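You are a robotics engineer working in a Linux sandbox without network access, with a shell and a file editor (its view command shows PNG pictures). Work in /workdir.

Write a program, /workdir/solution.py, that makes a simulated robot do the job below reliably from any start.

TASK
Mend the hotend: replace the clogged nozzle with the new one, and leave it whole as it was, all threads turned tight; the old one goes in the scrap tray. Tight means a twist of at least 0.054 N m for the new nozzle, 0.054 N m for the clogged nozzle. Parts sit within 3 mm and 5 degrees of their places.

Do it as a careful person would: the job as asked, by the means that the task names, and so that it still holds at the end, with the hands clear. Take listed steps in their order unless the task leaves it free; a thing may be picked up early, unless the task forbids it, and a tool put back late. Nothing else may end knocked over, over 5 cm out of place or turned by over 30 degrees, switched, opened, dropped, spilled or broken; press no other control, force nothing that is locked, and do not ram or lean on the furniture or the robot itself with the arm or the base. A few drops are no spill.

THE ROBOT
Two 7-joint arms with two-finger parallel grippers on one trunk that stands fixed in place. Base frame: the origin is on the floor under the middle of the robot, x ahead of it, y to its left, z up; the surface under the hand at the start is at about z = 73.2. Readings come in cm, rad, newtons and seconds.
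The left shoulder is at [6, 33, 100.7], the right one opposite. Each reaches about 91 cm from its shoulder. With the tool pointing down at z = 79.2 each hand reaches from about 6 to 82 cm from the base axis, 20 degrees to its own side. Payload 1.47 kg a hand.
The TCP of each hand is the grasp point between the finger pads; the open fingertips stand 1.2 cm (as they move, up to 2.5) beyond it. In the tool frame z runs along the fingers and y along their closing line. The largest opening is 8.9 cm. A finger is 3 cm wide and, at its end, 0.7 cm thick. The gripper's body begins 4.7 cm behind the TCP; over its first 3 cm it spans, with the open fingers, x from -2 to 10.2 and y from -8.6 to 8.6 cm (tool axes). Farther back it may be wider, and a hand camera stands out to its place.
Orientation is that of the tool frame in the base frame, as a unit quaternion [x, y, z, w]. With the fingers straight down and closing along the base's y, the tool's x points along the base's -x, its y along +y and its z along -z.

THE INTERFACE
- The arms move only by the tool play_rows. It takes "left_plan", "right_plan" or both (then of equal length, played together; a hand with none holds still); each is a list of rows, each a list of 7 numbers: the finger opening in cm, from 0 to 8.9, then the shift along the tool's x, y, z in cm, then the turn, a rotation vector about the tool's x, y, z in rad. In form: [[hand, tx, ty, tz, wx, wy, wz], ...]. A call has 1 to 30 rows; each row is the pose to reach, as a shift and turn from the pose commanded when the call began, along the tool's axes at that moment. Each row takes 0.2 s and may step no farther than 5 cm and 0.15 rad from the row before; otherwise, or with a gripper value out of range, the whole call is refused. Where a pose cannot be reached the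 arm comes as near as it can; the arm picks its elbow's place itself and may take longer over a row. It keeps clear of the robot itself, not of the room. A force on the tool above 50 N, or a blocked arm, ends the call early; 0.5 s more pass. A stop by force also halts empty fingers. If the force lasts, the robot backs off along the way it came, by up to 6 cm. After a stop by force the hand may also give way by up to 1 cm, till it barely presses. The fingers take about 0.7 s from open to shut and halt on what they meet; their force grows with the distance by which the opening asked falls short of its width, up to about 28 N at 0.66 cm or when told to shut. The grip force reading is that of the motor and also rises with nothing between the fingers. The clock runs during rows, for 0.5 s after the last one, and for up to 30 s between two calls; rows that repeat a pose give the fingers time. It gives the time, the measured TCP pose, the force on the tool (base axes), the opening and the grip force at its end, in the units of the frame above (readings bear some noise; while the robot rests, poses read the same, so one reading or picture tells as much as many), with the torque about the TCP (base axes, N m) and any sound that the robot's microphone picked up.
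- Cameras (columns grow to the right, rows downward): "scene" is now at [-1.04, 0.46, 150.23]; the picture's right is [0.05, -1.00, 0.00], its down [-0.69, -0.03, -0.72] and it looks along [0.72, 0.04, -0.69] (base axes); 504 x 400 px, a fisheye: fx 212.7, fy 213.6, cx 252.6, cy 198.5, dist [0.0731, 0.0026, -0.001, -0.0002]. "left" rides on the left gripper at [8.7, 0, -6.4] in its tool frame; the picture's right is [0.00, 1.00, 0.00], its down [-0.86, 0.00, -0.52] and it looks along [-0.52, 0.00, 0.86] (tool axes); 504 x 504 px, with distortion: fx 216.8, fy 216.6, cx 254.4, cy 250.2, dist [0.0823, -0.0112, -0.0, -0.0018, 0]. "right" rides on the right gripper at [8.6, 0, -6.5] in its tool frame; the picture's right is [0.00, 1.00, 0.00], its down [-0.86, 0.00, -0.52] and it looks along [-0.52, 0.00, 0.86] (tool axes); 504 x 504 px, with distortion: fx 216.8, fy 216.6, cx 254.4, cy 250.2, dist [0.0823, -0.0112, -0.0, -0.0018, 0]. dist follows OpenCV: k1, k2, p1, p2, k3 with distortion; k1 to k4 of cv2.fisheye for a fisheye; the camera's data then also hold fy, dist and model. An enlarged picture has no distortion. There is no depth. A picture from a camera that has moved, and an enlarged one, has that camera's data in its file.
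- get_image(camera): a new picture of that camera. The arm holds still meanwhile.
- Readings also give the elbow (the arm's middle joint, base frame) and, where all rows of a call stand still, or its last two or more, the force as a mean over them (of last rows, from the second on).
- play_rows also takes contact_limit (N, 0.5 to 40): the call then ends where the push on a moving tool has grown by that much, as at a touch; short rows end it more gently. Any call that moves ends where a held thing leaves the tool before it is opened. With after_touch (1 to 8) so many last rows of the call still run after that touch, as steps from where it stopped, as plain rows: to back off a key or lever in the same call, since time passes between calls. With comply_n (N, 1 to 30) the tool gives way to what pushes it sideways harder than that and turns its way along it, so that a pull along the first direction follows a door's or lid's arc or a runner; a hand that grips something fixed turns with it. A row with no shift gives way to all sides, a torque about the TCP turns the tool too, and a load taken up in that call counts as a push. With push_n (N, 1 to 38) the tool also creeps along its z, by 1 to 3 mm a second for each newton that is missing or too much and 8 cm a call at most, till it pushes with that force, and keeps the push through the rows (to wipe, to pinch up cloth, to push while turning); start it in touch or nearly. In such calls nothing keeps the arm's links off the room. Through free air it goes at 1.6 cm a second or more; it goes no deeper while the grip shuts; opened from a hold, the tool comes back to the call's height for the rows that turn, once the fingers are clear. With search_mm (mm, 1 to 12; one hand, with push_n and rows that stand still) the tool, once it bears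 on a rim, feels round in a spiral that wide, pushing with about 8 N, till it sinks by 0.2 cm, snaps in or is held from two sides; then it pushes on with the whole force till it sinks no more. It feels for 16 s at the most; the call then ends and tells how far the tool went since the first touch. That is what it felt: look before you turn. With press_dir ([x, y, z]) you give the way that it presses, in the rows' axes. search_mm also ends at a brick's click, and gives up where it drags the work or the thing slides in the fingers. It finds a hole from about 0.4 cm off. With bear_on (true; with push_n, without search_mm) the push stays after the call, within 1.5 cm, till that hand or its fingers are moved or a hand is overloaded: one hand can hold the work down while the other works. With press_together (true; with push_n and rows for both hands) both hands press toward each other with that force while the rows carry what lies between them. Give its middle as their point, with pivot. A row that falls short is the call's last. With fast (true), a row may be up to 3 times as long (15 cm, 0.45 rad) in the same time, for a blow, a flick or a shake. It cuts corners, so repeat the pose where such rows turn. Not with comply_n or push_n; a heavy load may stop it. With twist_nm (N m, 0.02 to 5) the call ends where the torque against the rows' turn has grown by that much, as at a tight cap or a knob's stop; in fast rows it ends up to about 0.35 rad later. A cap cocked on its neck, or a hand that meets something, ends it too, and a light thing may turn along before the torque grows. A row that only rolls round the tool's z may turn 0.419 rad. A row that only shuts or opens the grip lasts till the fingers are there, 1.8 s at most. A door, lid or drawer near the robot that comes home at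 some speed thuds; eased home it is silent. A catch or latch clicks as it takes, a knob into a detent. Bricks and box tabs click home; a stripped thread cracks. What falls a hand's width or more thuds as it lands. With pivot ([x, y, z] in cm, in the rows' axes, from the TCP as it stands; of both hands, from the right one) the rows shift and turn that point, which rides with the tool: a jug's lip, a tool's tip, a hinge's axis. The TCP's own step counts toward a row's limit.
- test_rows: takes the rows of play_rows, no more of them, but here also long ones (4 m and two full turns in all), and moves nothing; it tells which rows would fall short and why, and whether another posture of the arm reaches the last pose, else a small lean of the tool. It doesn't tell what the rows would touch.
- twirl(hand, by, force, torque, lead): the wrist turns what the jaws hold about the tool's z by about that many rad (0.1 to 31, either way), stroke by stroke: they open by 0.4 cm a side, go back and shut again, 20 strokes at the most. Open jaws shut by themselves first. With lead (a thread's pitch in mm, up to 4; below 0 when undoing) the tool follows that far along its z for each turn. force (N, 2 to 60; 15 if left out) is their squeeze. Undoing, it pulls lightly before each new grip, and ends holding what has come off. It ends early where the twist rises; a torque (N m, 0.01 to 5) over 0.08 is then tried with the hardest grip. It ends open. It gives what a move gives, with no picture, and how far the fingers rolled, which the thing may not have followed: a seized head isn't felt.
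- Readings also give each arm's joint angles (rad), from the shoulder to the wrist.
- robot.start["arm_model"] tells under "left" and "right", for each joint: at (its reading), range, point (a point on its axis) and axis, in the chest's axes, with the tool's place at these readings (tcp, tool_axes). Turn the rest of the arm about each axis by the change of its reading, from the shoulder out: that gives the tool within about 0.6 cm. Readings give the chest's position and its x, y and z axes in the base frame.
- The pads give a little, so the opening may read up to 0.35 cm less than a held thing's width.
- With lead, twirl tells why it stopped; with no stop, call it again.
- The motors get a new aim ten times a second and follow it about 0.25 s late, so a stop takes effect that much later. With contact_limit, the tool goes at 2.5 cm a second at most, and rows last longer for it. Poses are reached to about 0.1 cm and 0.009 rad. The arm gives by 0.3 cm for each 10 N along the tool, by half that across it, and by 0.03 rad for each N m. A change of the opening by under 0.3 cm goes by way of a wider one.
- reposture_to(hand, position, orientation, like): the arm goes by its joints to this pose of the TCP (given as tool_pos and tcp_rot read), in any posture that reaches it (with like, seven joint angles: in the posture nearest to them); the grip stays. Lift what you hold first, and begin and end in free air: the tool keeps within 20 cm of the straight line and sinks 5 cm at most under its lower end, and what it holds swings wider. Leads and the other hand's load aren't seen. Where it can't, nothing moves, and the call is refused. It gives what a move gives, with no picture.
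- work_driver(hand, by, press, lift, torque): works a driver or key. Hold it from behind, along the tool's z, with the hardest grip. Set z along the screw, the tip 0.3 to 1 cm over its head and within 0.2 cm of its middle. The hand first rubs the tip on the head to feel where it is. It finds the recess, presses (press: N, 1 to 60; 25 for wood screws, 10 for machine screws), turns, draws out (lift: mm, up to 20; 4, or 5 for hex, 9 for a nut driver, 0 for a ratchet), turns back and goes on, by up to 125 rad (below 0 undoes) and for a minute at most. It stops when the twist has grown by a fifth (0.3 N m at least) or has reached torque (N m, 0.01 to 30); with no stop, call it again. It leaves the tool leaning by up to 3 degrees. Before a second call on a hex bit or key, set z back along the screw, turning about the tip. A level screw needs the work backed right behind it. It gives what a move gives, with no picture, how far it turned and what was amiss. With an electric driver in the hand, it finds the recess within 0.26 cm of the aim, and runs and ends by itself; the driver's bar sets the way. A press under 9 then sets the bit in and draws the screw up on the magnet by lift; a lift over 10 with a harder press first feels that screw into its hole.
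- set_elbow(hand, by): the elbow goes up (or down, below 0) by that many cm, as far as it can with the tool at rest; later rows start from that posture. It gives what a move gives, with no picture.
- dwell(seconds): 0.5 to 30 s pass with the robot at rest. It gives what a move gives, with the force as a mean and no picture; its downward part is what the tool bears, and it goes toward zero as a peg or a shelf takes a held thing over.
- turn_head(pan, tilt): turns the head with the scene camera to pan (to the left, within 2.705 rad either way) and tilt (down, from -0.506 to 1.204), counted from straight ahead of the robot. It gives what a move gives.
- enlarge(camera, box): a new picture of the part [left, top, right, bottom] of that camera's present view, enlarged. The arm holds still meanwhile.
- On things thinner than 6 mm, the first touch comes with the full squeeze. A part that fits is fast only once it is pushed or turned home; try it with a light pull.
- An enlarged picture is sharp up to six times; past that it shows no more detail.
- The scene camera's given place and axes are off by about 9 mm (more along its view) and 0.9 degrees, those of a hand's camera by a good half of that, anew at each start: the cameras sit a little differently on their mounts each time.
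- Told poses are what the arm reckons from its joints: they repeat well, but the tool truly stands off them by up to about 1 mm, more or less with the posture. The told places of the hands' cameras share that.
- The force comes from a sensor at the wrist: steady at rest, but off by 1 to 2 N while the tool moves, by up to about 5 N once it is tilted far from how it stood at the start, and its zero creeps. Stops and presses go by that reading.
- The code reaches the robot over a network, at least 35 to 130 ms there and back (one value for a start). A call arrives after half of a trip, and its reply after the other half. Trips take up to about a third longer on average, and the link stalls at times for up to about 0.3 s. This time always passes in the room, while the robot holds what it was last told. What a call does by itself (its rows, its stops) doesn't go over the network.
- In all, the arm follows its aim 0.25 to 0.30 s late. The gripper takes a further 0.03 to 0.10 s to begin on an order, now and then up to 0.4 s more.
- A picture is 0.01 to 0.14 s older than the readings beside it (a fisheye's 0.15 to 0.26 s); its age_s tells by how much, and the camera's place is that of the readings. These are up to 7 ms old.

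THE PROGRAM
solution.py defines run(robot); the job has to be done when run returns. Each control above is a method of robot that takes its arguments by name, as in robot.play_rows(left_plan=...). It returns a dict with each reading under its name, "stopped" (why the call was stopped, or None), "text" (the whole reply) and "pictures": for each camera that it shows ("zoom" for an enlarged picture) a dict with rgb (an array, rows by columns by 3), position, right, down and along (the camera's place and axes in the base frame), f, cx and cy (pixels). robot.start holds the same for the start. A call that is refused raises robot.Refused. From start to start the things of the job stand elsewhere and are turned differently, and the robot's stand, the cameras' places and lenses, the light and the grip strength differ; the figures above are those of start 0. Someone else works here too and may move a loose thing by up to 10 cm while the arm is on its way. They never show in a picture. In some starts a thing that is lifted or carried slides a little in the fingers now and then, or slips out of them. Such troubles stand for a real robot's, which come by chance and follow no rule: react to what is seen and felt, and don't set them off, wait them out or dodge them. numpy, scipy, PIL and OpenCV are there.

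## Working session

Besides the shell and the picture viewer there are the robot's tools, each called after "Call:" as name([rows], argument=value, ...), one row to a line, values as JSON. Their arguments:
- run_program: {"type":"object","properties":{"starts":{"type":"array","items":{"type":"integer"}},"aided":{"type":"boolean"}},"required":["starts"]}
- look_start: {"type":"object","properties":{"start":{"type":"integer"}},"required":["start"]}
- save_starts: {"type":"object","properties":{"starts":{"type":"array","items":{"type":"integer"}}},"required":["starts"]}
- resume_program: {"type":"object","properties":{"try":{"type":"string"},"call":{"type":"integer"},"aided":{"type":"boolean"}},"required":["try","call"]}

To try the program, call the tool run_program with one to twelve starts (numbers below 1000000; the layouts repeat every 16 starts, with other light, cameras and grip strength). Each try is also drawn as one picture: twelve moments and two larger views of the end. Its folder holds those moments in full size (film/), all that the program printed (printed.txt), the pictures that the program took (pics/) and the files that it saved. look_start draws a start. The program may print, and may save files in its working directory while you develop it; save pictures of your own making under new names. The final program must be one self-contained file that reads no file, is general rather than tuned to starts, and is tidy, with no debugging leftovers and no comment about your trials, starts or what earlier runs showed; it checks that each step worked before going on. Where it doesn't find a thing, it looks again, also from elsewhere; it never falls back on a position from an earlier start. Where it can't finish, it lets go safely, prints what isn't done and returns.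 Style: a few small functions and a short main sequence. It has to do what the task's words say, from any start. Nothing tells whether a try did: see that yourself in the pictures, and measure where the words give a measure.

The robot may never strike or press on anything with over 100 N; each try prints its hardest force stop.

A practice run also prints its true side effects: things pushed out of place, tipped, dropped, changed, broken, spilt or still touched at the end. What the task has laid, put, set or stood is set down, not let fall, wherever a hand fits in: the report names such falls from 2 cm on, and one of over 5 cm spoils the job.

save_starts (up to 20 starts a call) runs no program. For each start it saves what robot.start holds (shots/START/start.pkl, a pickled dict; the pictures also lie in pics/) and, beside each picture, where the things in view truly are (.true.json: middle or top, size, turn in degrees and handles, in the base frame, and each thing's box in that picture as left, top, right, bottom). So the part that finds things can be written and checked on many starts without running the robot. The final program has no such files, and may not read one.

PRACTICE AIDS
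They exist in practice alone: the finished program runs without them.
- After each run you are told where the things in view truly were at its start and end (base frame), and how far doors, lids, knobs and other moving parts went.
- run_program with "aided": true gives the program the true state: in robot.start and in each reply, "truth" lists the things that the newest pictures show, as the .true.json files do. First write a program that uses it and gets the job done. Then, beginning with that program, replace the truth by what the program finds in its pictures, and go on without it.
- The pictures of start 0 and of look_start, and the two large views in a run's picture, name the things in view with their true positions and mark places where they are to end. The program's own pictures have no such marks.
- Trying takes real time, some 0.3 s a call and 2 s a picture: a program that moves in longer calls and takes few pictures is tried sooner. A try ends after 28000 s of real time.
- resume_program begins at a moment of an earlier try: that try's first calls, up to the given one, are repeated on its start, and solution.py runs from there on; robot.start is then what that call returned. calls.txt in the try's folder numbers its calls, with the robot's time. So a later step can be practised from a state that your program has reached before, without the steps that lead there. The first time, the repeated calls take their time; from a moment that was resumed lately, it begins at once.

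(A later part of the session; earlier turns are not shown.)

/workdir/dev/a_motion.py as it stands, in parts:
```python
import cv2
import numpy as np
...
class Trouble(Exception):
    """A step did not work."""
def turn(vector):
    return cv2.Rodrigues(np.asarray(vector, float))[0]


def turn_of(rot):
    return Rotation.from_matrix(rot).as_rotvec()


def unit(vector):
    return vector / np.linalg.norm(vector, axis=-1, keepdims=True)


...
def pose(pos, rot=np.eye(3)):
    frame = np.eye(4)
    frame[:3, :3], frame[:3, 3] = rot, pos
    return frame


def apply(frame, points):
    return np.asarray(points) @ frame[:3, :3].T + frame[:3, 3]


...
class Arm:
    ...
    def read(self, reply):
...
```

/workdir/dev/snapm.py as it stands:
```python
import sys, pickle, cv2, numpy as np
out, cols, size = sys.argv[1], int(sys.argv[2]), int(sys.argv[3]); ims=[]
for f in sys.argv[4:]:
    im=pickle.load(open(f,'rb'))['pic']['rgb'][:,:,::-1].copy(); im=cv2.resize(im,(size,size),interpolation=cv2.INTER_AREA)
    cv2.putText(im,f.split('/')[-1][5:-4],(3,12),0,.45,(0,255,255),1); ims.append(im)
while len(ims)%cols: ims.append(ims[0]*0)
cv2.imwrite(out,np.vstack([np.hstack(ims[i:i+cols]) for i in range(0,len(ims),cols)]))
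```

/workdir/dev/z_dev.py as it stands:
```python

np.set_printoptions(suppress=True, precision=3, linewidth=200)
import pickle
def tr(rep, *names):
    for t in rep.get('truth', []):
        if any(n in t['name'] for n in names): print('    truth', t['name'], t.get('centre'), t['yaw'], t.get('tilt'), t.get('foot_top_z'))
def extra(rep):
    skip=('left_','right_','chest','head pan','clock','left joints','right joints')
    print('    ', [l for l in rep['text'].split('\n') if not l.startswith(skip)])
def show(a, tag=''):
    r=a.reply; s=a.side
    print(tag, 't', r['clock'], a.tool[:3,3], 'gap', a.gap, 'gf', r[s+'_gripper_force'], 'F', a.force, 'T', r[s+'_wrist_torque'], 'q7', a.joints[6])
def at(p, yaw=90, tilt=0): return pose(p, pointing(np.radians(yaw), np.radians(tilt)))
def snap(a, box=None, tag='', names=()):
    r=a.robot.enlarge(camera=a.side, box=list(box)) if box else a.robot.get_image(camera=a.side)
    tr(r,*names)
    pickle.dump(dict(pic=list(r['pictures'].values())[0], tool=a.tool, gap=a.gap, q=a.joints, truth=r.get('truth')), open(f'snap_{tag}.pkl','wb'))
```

View /tmp/a.png

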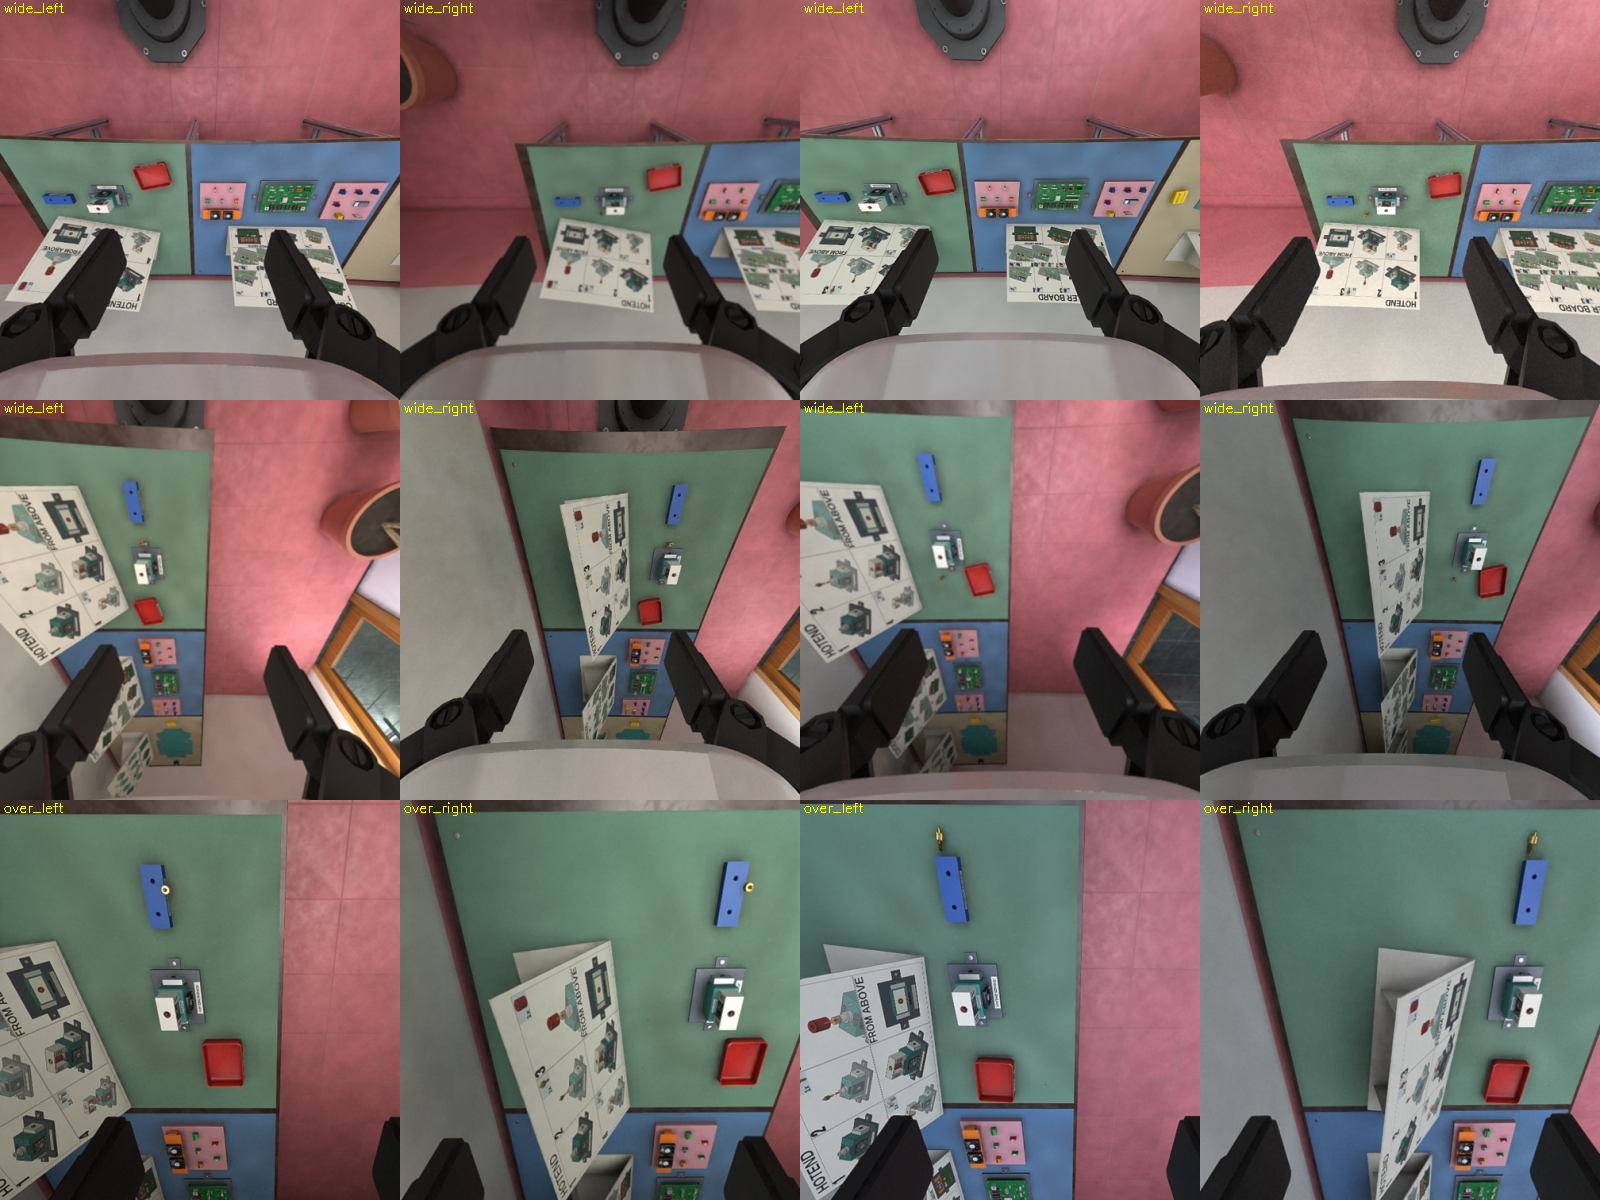

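```bash
cd /workdir
cat > dev/b_view.py <<'E'


class View:
    """A hand camera's picture."""

    def __init__(self, picture, tool):
        self.rgb = picture["rgb"].astype(np.float32)
        axes = np.array([picture[k] for k in ("right", "down", "along")]).T
        self.told = pose(picture["position"], Rotation.from_matrix(axes).as_matrix())
        self.tool, self.error = tool, np.eye(4)
        self.focal = np.array([picture["f"], picture.get("fy", picture["f"])])
        self.centre = np.array([picture["cx"], picture["cy"]])
        self.dist = picture.get("dist", np.zeros(5))

    @property
    def frame(self):
        return self.told @ self.error

    def project(self, points):
        frame = self.frame
        local = (np.asarray(points) - frame[:3, 3]) @ frame[:3, :3]
        flat = local[..., :2] / np.maximum(local[..., 2:], 0.1)
        r2 = np.minimum((flat ** 2).sum(-1, keepdims=True), 3)
        return flat * (1 + r2 * (self.dist[0] + r2 * self.dist[1])) * self.focal + self.centre
E
cat > /tmp/c.py <<'E'
import pickle,glob,json
exec(open('dev/a_motion.py').read()); exec(open('dev/b_view.py').read()); np.set_printoptions(suppress=True, precision=2, linewidth=220)
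for s in [0,2,3,4,7,9,10,11,12,14,15,24]:
  for side in ('left','right'):
    d=pickle.load(open(f'runs/013_start{s}/snap_wide_{side}.pkl','rb')); v=View(d['pic'],d['tool'])
    T={t['name']:t for f in ('wide_left','wide_right','cal0') for t in pickle.load(open(f'runs/013_start{s}/snap_{f}.pkl','rb'))['truth']}
    r,g,b=v.rgb.transpose(2,0,1); m=(g>r*1.05)&(g>b*1.0)&(g>50)
    ref=np.median(v.rgb[m],0)
    H=np.array(T['fan duct']['centre']); R=turn(Z*np.radians(T['fan duct']['yaw']))
    def col(p):
        u=v.project(p); c=v.rgb[int(round(u[1])),int(round(u[0]))]; l=np.log((c+4)/(ref+4)); return np.array([l[0]-l[1],l[2]-l[1],l[1]])
    print(s,side[0],ref,'duct',col(H+R@[2,0,1.9]),'tray',col(T['scrap']['top']),'blk',col(H+R@[20,0,-5.6]),'bluemat',col(H+R@[-45,-12,-7.6]),'floor',col(H+R@[0,-70,-80]))
E
python3 /tmp/c.py; python3 dev/snapm.py /tmp/a.png 4 400 runs/013_start{2,7,10}/snap_cal{0,4,5,6}.pkl
```

```text
0 l [100. 125. 104.] duct [0.25 0.14 0.57] tray [ 1.49 -0.02 -0.95] blk [-0.12  0.62 -0.24] bluemat [-0.02  0.4  -0.23] floor [ 0.68  0.21 -0.06]
0 r [108. 135. 113.] duct [0.22 0.14 0.62] tray [ 1.42  0.08 -0.87] blk [-0.04  0.55 -0.08] bluemat [-0.04  0.38 -0.19] floor [ 0.69  0.2  -0.11]
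2 l [106. 131. 113.] duct [0.22 0.12 0.58] tray [ 1.17  0.12 -0.52] blk [-0.38  0.74 -0.35] bluemat [-0.03  0.38 -0.05] floor [ 0.25  0.14 -1.19]
2 r [ 96. 119. 101.] duct [0.22 0.13 0.59] tray [ 1.25  0.11 -0.65] blk [-0.04  0.48 -0.41] bluemat [-0.06  0.38 -0.05] floor [ 0.24  0.16 -1.44]
3 l [106. 135. 114.] duct [0.23 0.14 0.62] tray [ 1.14  0.11 -0.55] blk [-0.21  0.67 -0.24] bluemat [-0.03  0.38 -0.12] floor [ 0.74  0.21 -0.5 ]
3 r [119. 146. 123.] duct [0.2  0.17 0.55] tray [ 1.25  0.1  -0.72] blk [-0.22  0.68 -0.25] bluemat [-0.04  0.38 -0.12] floor [ 0.72  0.19 -0.59]
4 l [104. 130. 108.] duct [0.23 0.15 0.56] tray [ 1.4   0.07 -0.87] blk [0.19 0.2  0.52] bluemat [-0.03  0.38 -0.33] floor [0.67 0.2  0.02]
4 r [114. 146. 124.] duct [0.22 0.15 0.55] tray [ 1.48 -0.01 -0.95] blk [ 0.04  0.45 -0.14] bluemat [-0.04  0.37 -0.29] floor [0.02 0.01 0.15]
7 l [121. 153. 134.] duct [0.24 0.12 0.42] tray [ 1.02  0.1  -0.4 ] blk [-0.16  0.6  -0.17] bluemat [-0.01  0.34  0.01] floor [0.62 0.18 0.  ]
7 r [105. 129. 110.] duct [0.26 0.13 0.44] tray [ 1.18  0.09 -0.55] blk [-0.03  0.51 -0.04] bluemat [0.01 0.32 0.01] floor [ 0.01 -0.    0.09]
9 l [109. 130. 107.] duct [0.21 0.11 0.62] tray [ 1.52  0.   -1.05] blk [-0.03  0.54 -0.31] bluemat [-0.04  0.38 -0.18] floor [0.68 0.21 0.01]
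9 r [ 88. 108.  89.] duct [0.22 0.13 0.66] tray [ 1.53 -0.   -1.  ] blk [-0.09  0.59 -0.12] bluemat [ 0.17  0.11 -1.05] floor [-0.01 -0.01  0.09]
10 l [102. 135. 127.] duct [0.26 0.06 0.53] tray [ 1.37  0.06 -0.79] blk [ 0.02  0.4  -0.45] bluemat [-0.04  0.35 -0.05] floor [ 0.68  0.18 -0.01]
10 r [109. 141. 131.] duct [0.25 0.06 0.58] tray [ 1.28  0.04 -0.66] blk [-0.06  0.52 -0.06] bluemat [-0.04  0.34 -0.01] floor [ 0.02 -0.01  0.11]
11 l [108. 137. 119.] duct [0.26 0.12 0.56] tray [ 1.33  0.09 -0.79] blk [-0.1   0.61 -0.16] bluemat [-0.03  0.4  -0.29] floor [ 0.7   0.21 -0.07]
11 r [ 90. 117. 105.] duct [0.22 0.1  0.65] tray [ 1.39  0.07 -0.83] blk [-0.06  0.54  0.01] bluemat [ 0.19  0.04 -1.3 ] floor [-0.02 -0.02  0.11]
12 l [ 91. 122. 110.] duct [0.25 0.1  0.61] tray [ 1.5   0.04 -0.94] blk [-0.19  0.67 -0.24] bluemat [-0.04  0.38 -0.19] floor [ 0.72  0.19 -0.12]
12 r [ 83. 111. 101.] duct [0.25 0.1  0.62] tray [ 1.35  0.13 -0.81] blk [ 0.02  0.19 -0.05] bluemat [ 0.28  0.14 -1.03] floor [0.06 0.02 0.03]
14 l [116. 146. 131.] duct [0.24 0.1  0.53] tray [ 1.37  0.06 -0.78] blk [-0.15  0.61 -0.2 ] bluemat [-0.03  0.34 -0.08] floor [ 0.68  0.18 -0.08]
14 r [ 75. 103.  96.] duct [0.25 0.09 0.54] tray [ 1.4   0.09 -0.8 ] blk [-0.05  0.53 -0.06] bluemat [-0.07  0.34 -0.1 ] floor [ 0.01 -0.01  0.11]
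15 l [ 98. 126. 107.] duct [0.22 0.15 0.56] tray [ 1.25  0.1  -0.66] blk [-0.14  0.62 -0.16] bluemat [-0.05  0.37 -0.05] floor [0.66 0.2  0.02]
15 r [128. 156. 129.] duct [0.19 0.18 0.48] tray [ 1.27  0.08 -0.66] blk [-0.04  0.55 -0.04] bluemat [-0.04  0.36 -0.01] floor [0.01 0.02 0.13]
24 l [100. 128. 111.] duct [0.23 0.14 0.56] tray [ 1.4   0.12 -0.77] blk [-0.12  0.63 -0.19] bluemat [-0.04  0.35  0.02] floor [ 0.68  0.19 -0.05]
24 r [112. 133. 110.] duct [0.17 0.15 0.64] tray [ 1.31  0.08 -0.56] blk [-0.01  0.52  0.04] bluemat [-0.01  0.35  0.06] floor [ 0.62  0.16 -0.04]
```

View /tmp/a.png

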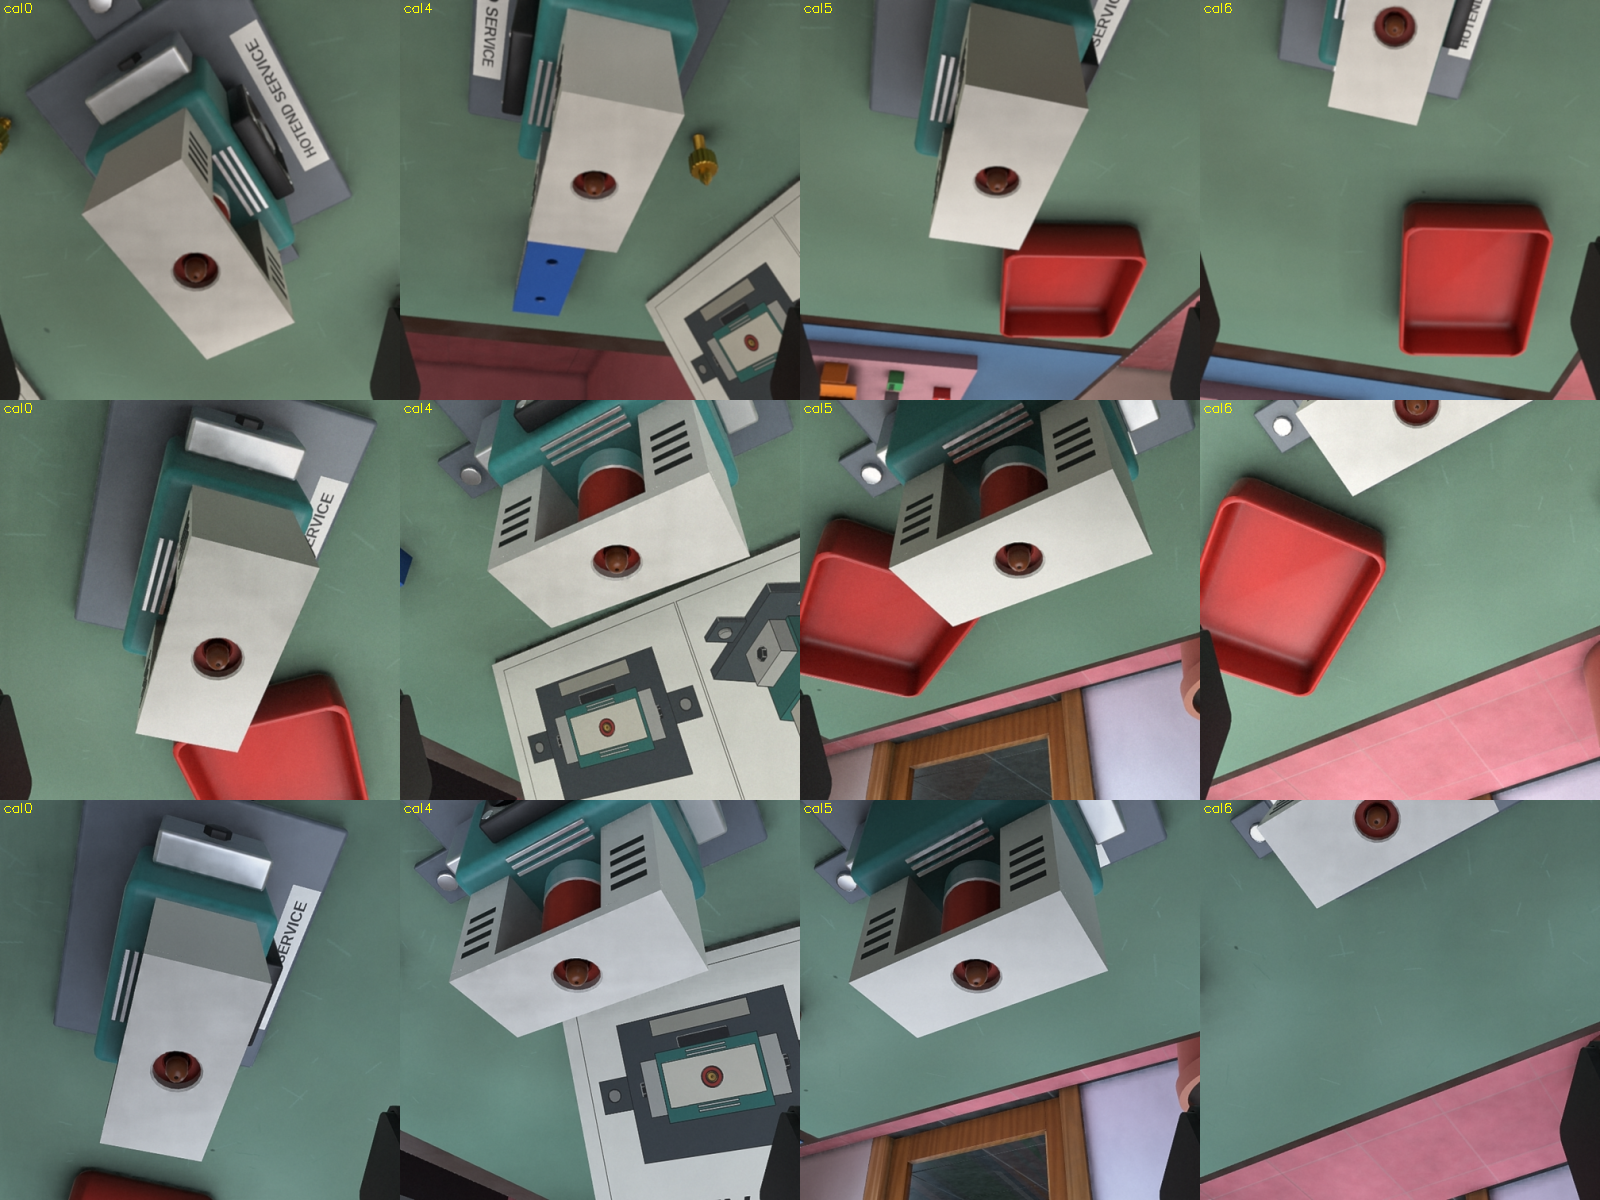

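```bash
cd /workdir; cat > dev/b_view.py <<'E'


# Shapes of the things, each in its own frame with z up from the middle of its foot.

class Box:
    def __init__(self, low, high):
        self.middle, self.half = np.add(high, low) / 2, np.subtract(high, low) / 2
        self.corners = self.middle + self.half * list(itertools.product((-1, 1), repeat=3))

    def distance(self, points):
        beyond = np.abs(points - self.middle) - self.half
        return np.linalg.norm(np.maximum(beyond, 0), axis=-1) + np.minimum(beyond.max(-1), 0)

    def lines(self, eye):
        return [(a, b) for a, b in itertools.combinations(self.corners, 2) if np.count_nonzero(a - b) == 1]


class Round:
    def __init__(self, bottom, top, radius, top_radius=None):
        self.heights, self.radii = np.array([bottom, top]), np.array([radius, top_radius or radius])
        self.corners = np.vstack([ring(r, z) for r, z in zip(self.radii, self.heights)])

    def distance(self, points):
        z = points[..., 2]
        aside = np.hypot(points[..., 0], points[..., 1]) - np.interp(z, self.heights, self.radii)
        return np.maximum(aside, np.maximum(self.heights[0] - z, z - self.heights[1]))

    def lines(self, eye):
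        radius = np.polyval(np.polyfit(self.heights, self.radii, 1), eye[2])
        spread = np.arccos(np.clip(radius / np.hypot(*eye[:2]), -1, 1))
        flanks = [[(r * np.cos(a), r * np.sin(a), z) for r, z in zip(self.radii, self.heights)]
                  for a in np.arctan2(eye[1], eye[0]) + np.array([-spread, spread])]
        return flanks + [line for rim in np.split(self.corners, 2) for line in loop(rim)]


def ring(radius, z, x=0.0):
    angles = np.linspace(0, 2 * np.pi, 36, endpoint=False)
    return np.c_[x + radius * np.cos(angles), radius * np.sin(angles), np.full(36, z)]


def loop(points):
    return list(zip(points, np.roll(points, 1, axis=0)))


class Shape:
    def __init__(self, name, colour, parts, marks=()):
        self.name, self.colour, self.parts = name, colour, parts
        self.marks = [line for mark in marks for line in loop(mark)]
        self.corners = np.vstack([part.corners for part in parts])
        self.middle = (self.corners.min(0) + self.corners.max(0)) / 2

    def distance(self, points):
        return np.min([part.distance(points) for part in self.parts], axis=0)

    def edges(self, eye):
        """Points on the edges that an eye sees, with the edges' directions."""
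        lines = np.array([line for part in self.parts for line in part.lines(eye)] + self.marks, float)
        spans = lines[:, 1] - lines[:, 0]
        counts = np.ceil(np.linalg.norm(spans, axis=1) / 0.2).astype(int)
        shares = np.concatenate([(np.arange(n) + 0.5) / n for n in counts])
        index = np.repeat(np.arange(len(lines)), counts)
        points = lines[index, 0] + spans[index] * shares[:, None]
        rays = points + unit(eye - points) * np.geomspace(0.04, 7, 24)[:, None, None]
        seen = self.distance(rays).min(0) > -0.012
        return points[seen], unit(spans[index])[seen]


#SHAPES

# Seeing.

class View:
    """A hand camera's picture; error is the camera's true frame in its told one."""

    def __init__(self, picture, tool, error):
        self.rgb = cv2.GaussianBlur(picture["rgb"].astype(np.float32), (0, 0), 0.8)
        axes = np.array([picture[k] for k in ("right", "down", "along")]).T
        self.told = pose(picture["position"], Rotation.from_matrix(axes).as_matrix())
        self.tool, self.error = tool, error
        self.focal = np.array([picture["f"], picture.get("fy", picture["f"])])
        self.centre = np.array([picture["cx"], picture["cy"]])
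        self.dist = picture.get("dist", np.zeros(2))

    def eye(self):
        return (self.told @ self.error)[:3, 3]

    def project(self, points, error=None):
        frame = self.told @ (self.error if error is None else error)
        local = (np.asarray(points) - frame[:3, 3]) @ frame[:3, :3]
        flat = local[..., :2] / np.maximum(local[..., 2:], 0.1)
        r2 = np.minimum((flat ** 2).sum(-1, keepdims=True), 3)
        return flat * (1 + r2 * (self.dist[0] + r2 * self.dist[1])) * self.focal + self.centre


def sample(image, pixels):
    pixels = np.clip(pixels, -9, 9999).astype(np.float32)
    flat = np.resize(pixels, (-(-pixels.size // 2000), 1000, 2))
    values = cv2.remap(image, flat, None, cv2.INTER_LINEAR).reshape(-1, *image.shape[2:])
    return values[:pixels.size // 2].reshape(pixels.shape[:-1] + image.shape[2:])


def match_edges(shape, frame, view, reach):
    """For each edge point in view: the point, its normal in the picture, the edge found and its weight."""
    points, ways = shape.edges(apply(np.linalg.inv(frame), view.eye()))
    pixels = view.project(apply(frame, points))
    along = unit(view.project(apply(frame, points + 0.01 * ways)) - pixels + 1e-9)
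    keep = np.all((pixels > reach + 4) & (pixels < np.array(view.rgb.shape[1::-1]) - reach - 4), axis=1)
    points, pixels, along = points[keep], pixels[keep], along[keep]
    if len(points) < 10:
        raise Trouble(f"the {shape.name} is out of view")
    normals = along[:, ::-1] * [1, -1]
    offsets = np.arange(-reach - 2, reach + 3)
    spots = pixels[:, None] + normals[:, None] * offsets[:, None]
    colours = np.mean([sample(view.rgb, spots + along[:, None] * k) for k in (-1.5, 0, 1.5)], axis=0)
    slope = np.linalg.norm(colours[:, 2:] - colours[:, :-2], axis=2)
    left, mid, right = slope[:, :-2], slope[:, 1:-1], slope[:, 2:]
    merit = np.sqrt(mid) * ((mid >= left) & (mid > right)) * np.exp(-0.7 * (offsets[2:-2] / reach) ** 2)
    pick = np.arange(len(points)), merit.argmax(1)
    fine = 0.5 * (right - left)[pick] / np.maximum((2 * mid - left - right)[pick], 1e-6)
    found = pixels + normals * (pick[1] - reach + np.clip(fine, -0.5, 0.5))[:, None]
    return points, normals, found, np.clip((mid[pick] - 5) / 15, 0, 1) * (merit[pick] > 0)


def fit(shape, frame, views, slack, reaches=(12, 8, 5, 3, 3), calibrate=False):
    """Lay a shape's edges on the pictures'. Gives its frame and the least share of edges found in a view.

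    slack: how far it may be off, as shifts along and turns about its own axes.
    With calibrate, the camera's error is fitted too and left in the views.
    """
    slack = np.r_[slack, CAMERA_SLACK if calibrate else []]
    centre, error = pose(shape.middle), views[0].error.copy()

    def frames(change):
        moved = frame @ centre @ pose(change[:3], turn(change[3:6])) @ np.linalg.inv(centre)
        return moved, error @ pose(change[6:9], turn(change[9:])) if calibrate else None

    def misses(change, matches):
        moved, camera = frames(change * slack)
        return [((view.project(apply(moved, points), camera) - found) * normals).sum(1)
                for view, (points, normals, found, _) in zip(views, matches)]

    change = np.zeros(len(slack))
    for reach in reaches:
        matches = [match_edges(shape, frames(change * slack)[0], view, reach) for view in views]
        trust = np.concatenate([m[3] * 40 / len(m[3]) for m in matches])
        for _ in range(3):
            miss = np.concatenate(misses(change, matches))
            slope = np.array([np.concatenate(misses(change + d, matches)) - miss
                              for d in 1e-3 * np.eye(len(slack))]) * 1e3
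            weight = trust / (1 + (miss / (0.4 * reach)) ** 2) ** 2
            change -= np.linalg.solve(slope * weight @ slope.T + np.eye(len(slack)), slope @ (weight * miss) + change)
        if calibrate:
            views[0].error[:] = frames(change * slack)[1]
    shares = [np.mean(m[3] * (np.abs(miss) < 2)) for m, miss in zip(matches, misses(change, matches))]
    return frames(change * slack)[0], min(shares)
E
sed -i 's/^import cv2$/import itertools\n\nimport cv2/' dev/a_motion.py
cat > dev/tl.py <<'E'
import pickle,glob,json,time
exec(open('dev/a_motion.py').read()); exec(open('dev/b_view.py').read()); np.set_printoptions(suppress=True, precision=3, linewidth=220)
CAMERA_SLACK=[.5,.5,.5,.012,.012,.012]
def load(f,err=None):
    d=pickle.load(open(f,'rb')); v=View(d['pic'],d['tool'],np.eye(4) if err is None else err); v.gap=d['gap']; v.raw=d['pic']['rgb']; v.T={t['name']:t for t in d.get('truth') or []}; return v
def draw(v,items,k=1):
    im=cv2.resize(v.raw[:,:,::-1],None,fx=k,fy=k,interpolation=cv2.INTER_CUBIC).copy()
    for sh,F in items:
        P,_=sh.edges(apply(np.linalg.inv(F),v.eye()))
        for u in (v.project(apply(F,P))+.5)*k-.5: cv2.circle(im,(int(u[0]*16),int(u[1]*16)),14,(255,0,255),-1,cv2.LINE_AA,4)
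    return im
def sheet(ims,cols,out='/tmp/a.png',size=None):
    if size: ims=[cv2.resize(i,(size,size),interpolation=cv2.INTER_AREA) for i in ims]
    ims=list(ims)
    while len(ims)%cols: ims.append(ims[0]*0)
    cv2.imwrite(out,np.vstack([np.hstack(ims[i:i+cols]) for i in range(0,len(ims),cols)]))
E
cat > /tmp/c.py <<'E'
exec(open('dev/tl.py').read())
def duct(l=3.3,w=1.6,h=3.9,a=1.5,t=3.5,r=.65):
    return Shape('duct','white',[Box((-l,-w,0),(-a,w,h)),Box((a,-w,0),(l,w,h)),Box((-a,-w,t),(a,w,h))],[ring(r,h)])
D=duct(); ims=[]
for s in [0,2,3,4,7,9,10,11,12,14,15,24]:
    err=np.eye(4); V=[load(f'runs/013_start{s}/snap_cal{i}.pkl',err) for i in range(6)]
    t=V[0].T['fan duct']; F=pose(np.array(t['centre'])*[1,1,0]+[0,0,78.8],turn(Z*np.radians(t['yaw'])))
    t0=time.time(); G,q=fit(D,F,V,[1,1,1,1e-4,1e-4,.1],reaches=(30,24,16,12,8,5,3,3),calibrate=True)
    print(s,G[:3,3]-F[:3,3],np.degrees(turn_of(F[:3,:3].T@G[:3,:3]))[2].round(2),round(q,2),err[:3,3],np.degrees(turn_of(err[:3,:3])),round(time.time()-t0,1))
    print('     ',np.array([fit(D,G,[v],[1,1,1e-4,1e-4,1e-4,.1],reaches=(5,3,3))[0][:2,3]-G[:2,3] for v in V]).T.round(2).tolist())
    if s in (7,):ims+=[draw(v,[(D,G)]) for v in V]
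sheet(ims,3)
E
python3 /tmp/c.py
```

```text
0 [-0.028  0.01   2.161] 1.4 0.1 [ 0.664  1.494 -1.305] [-0.682 -1.603 -2.912] 0.3
      [[-0.04, 0.06, 0.08, -0.01, 0.07, -0.03], [-0.0, -0.06, 0.01, 0.06, 0.03, -0.01]]
2 [ 0.104 -0.025 -0.019] 0.04 0.64 [ 0.226  0.032 -0.878] [ 0.564 -0.254  0.476] 0.3
      [[0.01, -0.0, 0.01, 0.0, -0.01, -0.01], [-0.0, 0.01, -0.0, 0.01, -0.02, -0.01]]
3 [ 0.004  0.046 -0.102] -4.42 0.12 [ 0.428  0.353 -0.083] [ 1.145 -0.015  0.286] 0.3
      [[-0.01, -0.0, -0.01, -0.01, 0.0, 0.05], [0.03, 0.05, -0.02, -0.01, 0.05, 0.03]]
4 [-0.04  -0.002 -0.01 ] 0.12 0.5 [ 0.389  0.08  -0.278] [ 0.877 -0.036 -0.176] 0.3
      [[-0.01, -0.01, 0.01, 0.01, -0.0, -0.0], [-0.02, 0.01, 0.01, 0.0, -0.0, 0.0]]
7 [-0.036 -0.024 -0.002] -0.0 0.54 [-0.574  0.508  0.198] [0.378 0.362 0.175] 0.3
      [[0.05, -0.0, -0.02, 0.01, 0.0, -0.0], [-0.01, -0.01, 0.0, -0.0, 0.01, 0.01]]
9 [0.005 0.043 0.023] -0.15 0.54 [ 0.376 -0.441  0.294] [-0.385  0.327 -0.36 ] 0.3
      [[-0.05, 0.0, -0.0, 0.0, -0.01, 0.0], [0.01, -0.01, 0.02, -0.01, -0.05, -0.01]]
10 [ 0.014  0.022 -0.015] 0.23 0.48 [0.589 0.025 0.094] [-0.069  0.324 -0.298] 0.3
      [[-0.04, 0.01, -0.01, -0.01, 0.01, 0.03], [0.0, -0.01, -0.0, -0.03, 0.01, 0.01]]
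11 [ 0.015 -0.022  2.226] 0.77 0.06 [ 0.056  1.745 -1.026] [-0.24   0.165 -0.432] 0.3
      [[-0.01, 0.0, 0.0, 0.01, -0.04, 0.01], [-0.0, 0.06, 0.0, -0.01, -0.02, 0.05]]
12 [-0.014  0.075  0.106] -0.5 0.56 [-0.443 -0.213 -0.237] [ 0.085 -0.349  0.09 ] 0.3
      [[-0.0, 0.0, 0.01, -0.0, -0.0, 0.01], [0.0, -0.0, -0.0, -0.01, 0.01, 0.05]]
14 [-0.05   0.007  0.089] 0.0 0.56 [ 0.054  0.028 -0.074] [ 0.473  0.045 -0.059] 0.3
      [[-0.01, -0.01, 0.01, -0.0, 0.01, 0.01], [-0.01, 0.02, -0.01, -0.0, 0.01, 0.01]]
15 [0.009 0.028 0.076] 0.18 0.56 [ 0.039  0.12  -0.397] [-0.056  0.298 -0.378] 0.3
      [[-0.04, -0.0, -0.01, 0.01, 0.01, 0.0], [-0.0, -0.01, 0.01, -0.05, 0.01, 0.01]]
24 [0.039 0.035 0.003] -0.02 0.52 [ 0.154 -0.286 -0.391] [0.082 0.015 0.126] 0.3
      [[-0.0, -0.01, -0.0, -0.02, 0.01, 0.02], [-0.0, 0.01, -0.0, 0.01, 0.01, 0.04]]
```

View /tmp/a.png

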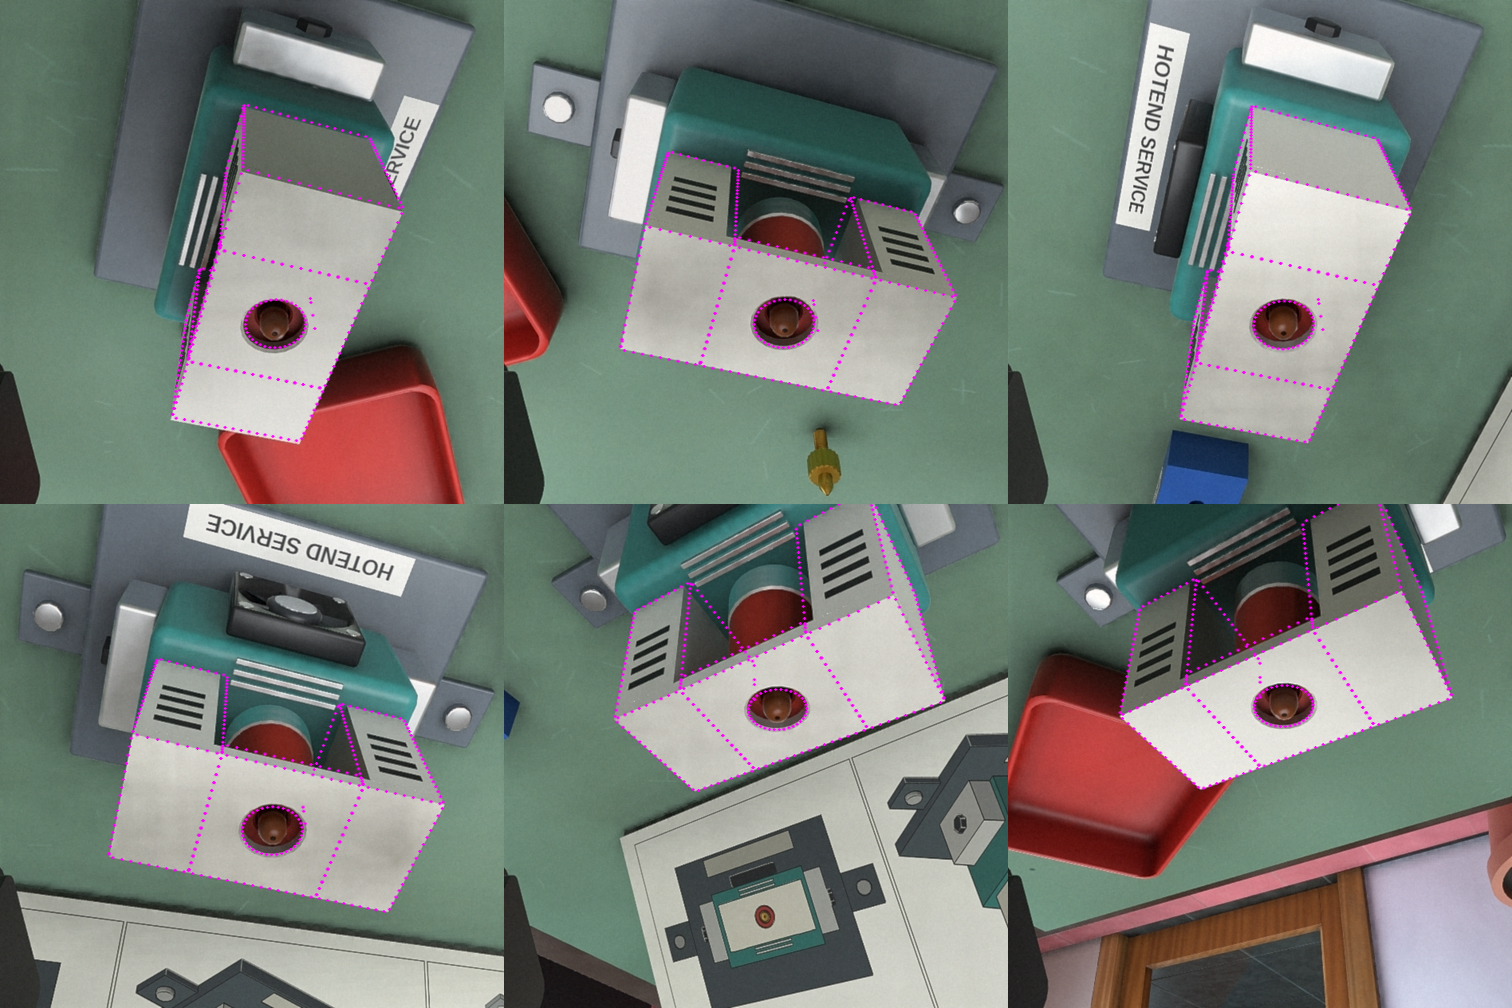

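```bash
cd /workdir; python3 - <<'E'
s=open('dev/b_view.py').read()
s=s.replace('''class Shape:
    def __init__(self, name, colour, parts, marks=()):
        self.name, self.colour, self.parts = name, colour, parts
        self.marks = [line for mark in marks for line in loop(mark)]
''','''def extrude(outline, half_width):
    """The edges of a prism with this outline in x and z."""
    front, back = (np.insert(np.array(outline, float), 1, y, axis=1) for y in (-half_width, half_width))
    return loop(front) + loop(back) + list(zip(front, back))


class Shape:
    """Solid parts, and the lines that show on them besides the outlines of the round ones."""

    def __init__(self, name, colour, parts, lines=()):
        self.name, self.colour, self.parts, self.lines = name, colour, parts, list(lines)
''').replace('''for line in part.lines(eye)] + self.marks, float)''','''for line in part.lines(eye)] + self.lines, float)''')
s=s.replace('''        return [(a, b) for a, b in itertools.combinations(self.corners, 2) if np.count_nonzero(a - b) == 1]''','''        return []''')
a=s.index('def match_edges'); b=s.index('    normals = along[:, ::-1]')
s=s[:a]+'''def hunt(view, pixels, normals, reach):
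    """The shift in the picture that lays these edge points best on edges of their direction."""
    steps = np.arange(-reach, reach + 1, 3)
    shifts = np.stack(np.meshgrid(steps, steps), axis=-1).reshape(-1, 1, 2)
    spots, across = pixels[::2] + shifts, 2.5 * normals[::2]
    contrast = np.linalg.norm(sample(view.rgb, spots + across) - sample(view.rgb, spots - across), axis=2)
    merit = np.sqrt(np.minimum(contrast, 60)).mean(1).reshape(len(steps), -1)
    return shifts[cv2.GaussianBlur(merit, (0, 0), 0.8).argmax(), 0]


def match_edges(shape, frame, view, reach, roam=0):
    """For each edge point in view: the point, its normal in the picture, the edge found and its weight."""
    points, ways = shape.edges(apply(np.linalg.inv(frame), view.eye()))
    pixels = view.project(apply(frame, points))
    along = unit(view.project(apply(frame, points + 0.01 * ways)) - pixels + 1e-9)
    normals = along[:, ::-1] * [1, -1]
    if roam:
        pixels = pixels + hunt(view, pixels, normals, roam)
    keep = np.all((pixels > reach + 4) & (pixels < np.array(view.rgb.shape[1::-1]) - reach - 4), axis=1)
    points, pixels, along, normals = points[keep], pixels[keep], along[keep], normals[keep]
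    if len(points) < 10:
        raise Trouble(f"the {shape.name} is out of view")
'''+s[b:].split('\n',1)[1]
s=s.replace('''cv2.remap(image, flat, None, cv2.INTER_LINEAR)''','''cv2.remap(image, flat, None, cv2.INTER_LINEAR, borderMode=cv2.BORDER_REPLICATE)''')
s=s.replace('def fit(shape, frame, views, slack, reaches=(12, 8, 5, 3, 3), calibrate=False):','def fit(shape, frame, views, slack, roam=45, calibrate=False):')
s=s.replace('''    for reach in reaches:
        matches = [match_edges(shape, frames(change * slack)[0], view, reach) for view in views]''','''    for reach, roam in zip((10, 10, 7, 5, 3, 3), (roam, roam // 3, 0, 0, 0, 0)):
        matches = [match_edges(shape, frames(change * slack)[0], view, reach, roam) for view in views]''')
s=s.replace('''        for _ in range(3):
            miss''','''        for lenience in (max(roam, 1), 1, 1):
            miss''').replace('(miss / (0.4 * reach))','(miss / (0.4 * reach * lenience))')
open('dev/b_view.py','w').write(s)
E
cat >> dev/tl.py <<'E'
def loadpng(f,err=None):
    d=json.load(open(f+'.json')); d['rgb']=cv2.imread(f+'.png')[:,:,::-1].copy(); v=View(d,None,np.eye(4) if err is None else err); v.raw=d['rgb']; return v
def duct(l=3.3,w=1.6,h=3.9,a=1.45,t=3.55,r=.7):
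    return Shape('duct','white',[Box((-l,-w,0),(-a,w,h)),Box((a,-w,0),(l,w,h)),Box((-l,-w,t),(l,w,h))],loop(ring(r,h))+extrude([(-l,0),(-a,0),(-a,t),(a,t),(a,0),(l,0),(l,h),(-l,h)],w))
def tune(make,par,sets,names=None,steps=(.04,.02,.01)):
    def cost(p):
        sh=make(**p); c=0
        for F,V in sets:
            for v in V:
                P,N,fo,w=match_edges(sh,F,v,5); m=((v.project(apply(F,P))-fo)*N).sum(1); c+=np.mean(w*np.exp(-m**2/3))
        return c
    best=cost(par)
    for st in steps:
        for k in names or par:
            for sg in (1,-1):
                while True:
                    p=dict(par); p[k]=round(p[k]+sg*st,3); c=cost(p)
                    if c>best+1e-4: par,best=p,c
                    else: break
    return par
E
cat > /tmp/c.py <<'E'
exec(open('dev/tl.py').read())
D=duct(); sets=[]; errs={}
for s in [0,2,3,4,7,9,10,11,12,14,15,24]:
    err=np.eye(4); V=[load(f'runs/013_start{s}/snap_cal{i}.pkl',err) for i in range(6)]
    t=V[0].T['fan duct']; F=pose(np.array(t['centre'])*[1,1,0]+[0,0,78.8],turn(Z*np.radians(t['yaw'])))
    t0=time.time(); G,q=fit(D,F@pose([.5,.3,.3],turn(Z*.04)),V,[1,1,1,1e-4,1e-4,.1],roam=90,calibrate=True)
    print(s,G[:3,3]-F[:3,3],np.degrees(turn_of(F[:3,:3].T@G[:3,:3]))[2].round(2),round(q,2),err[:3,3],np.degrees(turn_of(err[:3,:3])),round(time.time()-t0,1))
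    sets.append((G,V)); errs[s]=err
print(tune(duct,dict(l=3.3,w=1.6,h=3.9,a=1.45,t=3.55,r=.7),sets[:4]))
err=np.eye(4); V=[loadpng(f'runs/006_start1/pics/{i:03d}_zoom',err) for i in (5,10,15,19,24)]
G,q=fit(D,pose([59,2.5,78.8]),V,[1,1,1e-4,1e-4,1e-4,.1],roam=90,calibrate=True); print(G[:3,3],q,err); errs[1]=err
pickle.dump(errs,open('dev/errs.pkl','wb'))
E
python3 /tmp/c.py
```

```text
0 [0.003 0.011 0.049] 0.29 0.71 [0.25  0.711 0.571] [ 0.116  0.383 -0.461] 0.4
2 [ 0.104 -0.025 -0.016] -0.0 0.79 [ 0.229  0.03  -0.874] [ 0.56  -0.264  0.52 ] 0.4
3 [-0.029  0.075  0.05 ] -0.07 0.76 [0.604 0.231 0.411] [ 0.454  0.137 -0.168] 0.4
4 [-0.04  -0.    -0.013] 0.09 0.7 [ 0.403  0.074 -0.273] [ 0.874 -0.092 -0.154] 0.4
7 [-0.037 -0.024  0.005] 0.02 0.7 [-0.587  0.505  0.195] [0.36  0.414 0.17 ] 0.4
9 [0.003 0.038 0.083] -0.0 0.72 [ 0.35  -0.421  0.253] [-0.415  0.419 -0.445] 0.4
10 [ 0.021  0.02  -0.02 ] 0.12 0.69 [ 0.622 -0.009  0.097] [-0.164  0.213 -0.209] 0.4
11 [-0.003 -0.012  0.059] -0.16 0.73 [0.134 0.564 0.818] [-0.417 -0.094  0.477] 0.4
12 [-0.014  0.077  0.138] -0.43 0.72 [-0.453 -0.202 -0.256] [ 0.068 -0.312  0.035] 0.4
14 [-0.051  0.009  0.081] 0.03 0.72 [ 0.051  0.015 -0.067] [ 0.459  0.055 -0.073] 0.4
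15 [0.009 0.025 0.06 ] 0.24 0.77 [ 0.032  0.089 -0.383] [-0.116  0.328 -0.403] 0.4
24 [0.04  0.038 0.057] 0.03 0.73 [ 0.143 -0.267 -0.426] [0.057 0.049 0.087] 0.4
{'l': 3.3, 'w': 1.6, 'h': 3.9, 'a': 1.42, 't': 3.57, 'r': 0.72}
[59.022  2.573 78.8  ] 0.68044335 [[ 1.    -0.002  0.006  0.076]
 [ 0.002  1.    -0.012 -0.063]
 [-0.006  0.012  1.     0.64 ]
 [ 0.     0.     0.     1.   ]]
```

```bash
cd /workdir; cat > /tmp/c.py <<'E'
exec(open('dev/tl.py').read())
errs=pickle.load(open('dev/errs.pkl','rb')); e=errs[1]
def noz(p=.15,pr=.22,r=.29,h0=1.5,h1=2.5,R=.68,n=3.05,nr=.3,tr=.07,top=3.5):
    return Shape('n','brass',[Round(0,p,pr,r),Round(p,h0,r),Round(h0,h1,R),Round(h1,n,nr),Round(n,top,nr,tr)])
V=[load(f'runs/010_start1/snap_new{i}.pkl',e) for i in (0,1,2,3,4)]
par=dict(p=.15,pr=.22,r=.29,h0=1.5,h1=2.5,R=.68,n=3.05,nr=.3,tr=.07,top=3.5)
for it in range(2):
    F,q=fit(noz(**par),pose([47.6,-9,73.2]),V,[.5,.5,1e-3,1e-4,1e-4,1e-4],roam=30); print(F[:3,3],q)
    par=tune(noz,par,[(F,V)]); print(par)
ims=[draw(V[i],[(noz(**par),F)],2)[y:y+604,200:804] for i,y in ((3,200),(4,404))]
def cov(r=1.1,h=2.5,c=.06,hr=.42): return Shape('c','red',[Round(0,h-c,r),Round(h-c,h,r,r-c)],loop(ring(hr,h)))
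W=[loadpng(f'runs/007_start1/pics/{i:03d}_zoom',e) for i in (46,57,59)]
G,q=fit(cov(),pose([59,2.5,79.8]),W,[.5,.5,1e-3,1e-4,1e-4,1e-4],roam=30); print(G[:3,3],q); pc=tune(cov,dict(r=1.1,h=2.5,c=.06,hr=.42),[(G,W)]); print(pc)
ims.append(draw(W[1],[(cov(**pc),G)],2)[404:,200:804])
def hot(pr=.75,ph=7.7,cr=1.1,ch=6.6,hr=.32,px=2.4,pz=6.5,pt=.15,l=3.6,w=2.2,h=5.6):
    return Shape('h','teal',[Round(h,ch,cr),Round(ch,ph,pr),Box((-l,-w,0),(l,w,h))],loop(ring(hr,ph))+loop(ring(pt,pz,px))+loop(ring(pt,pz,-px))+extrude([(-l,.6),(l,.6),(l,h),(-l,h)],w))
U=[load(f'runs/010_start1/snap_post{i}.pkl',e) for i in range(5)]+[load(f'runs/010_start1/snap_new6.pkl',e)]
H=pose([59.022,2.573,73.2]); ph=tune(hot,dict(pr=.75,ph=7.7,cr=1.1,ch=6.6,hr=.32,px=2.4,pz=6.5,pt=.15,l=3.6,w=2.2,h=5.6),[(H,U)],steps=(.1,.04,.02,.01)); print(ph)
ims+= [draw(U[4],[(hot(**ph),H)],1.2)[:604,:604],draw(U[5],[(hot(**ph),H)],1.2)[:604,:604]]
v=loadpng('runs/006_start1/pics/019_zoom',e)
B=Shape('b','',[Box((-5.5,-4.5,0),(5.5,4.5,.6))],extrude([(-6,0),(6,0),(6,.6),(-6,.6)],5)+extrude([(-9,0),(9,0),(9,.4),(-9,.4)],1.2)+extrude([(-4.8,0),(4.8,0),(4.8,3.6),(-4.8,3.6)],1.8))
ims.append(draw(v,[(B,H)],1.2)[:604,:604])
sheet(ims,3,size=520)
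E
python3 /tmp/c.py
```

```text
[47.578 -8.923 73.2  ] 0.37247717
{'p': 0.18, 'pr': 0.19, 'r': 0.3, 'h0': 1.6, 'h1': 2.52, 'R': 0.69, 'n': 3.01, 'nr': 0.3, 'tr': 0.06, 'top': 3.49}
[47.581 -8.922 73.2  ] 0.42600557
{'p': 0.19, 'pr': 0.18, 'r': 0.3, 'h0': 1.64, 'h1': 2.53, 'R': 0.69, 'n': 3.02, 'nr': 0.3, 'tr': 0.06, 'top': 3.5}
[59.     2.565 79.8  ] 0.7078652
{'r': 1.1, 'h': 2.47, 'c': 0.02, 'hr': 0.41}
{'pr': 0.75, 'ph': 7.71, 'cr': 1.1, 'ch': 6.55, 'hr': 0.32, 'px': 2.49, 'pz': 6.39, 'pt': 0.15, 'l': 3.67, 'w': 2.2, 'h': 5.53}<string>:29: RankWarning: Polyfit may be poorly conditioned
<string>:29: RankWarning: Polyfit may be poorly conditioned
<string>:29: RankWarning: Polyfit may be poorly conditioned
```

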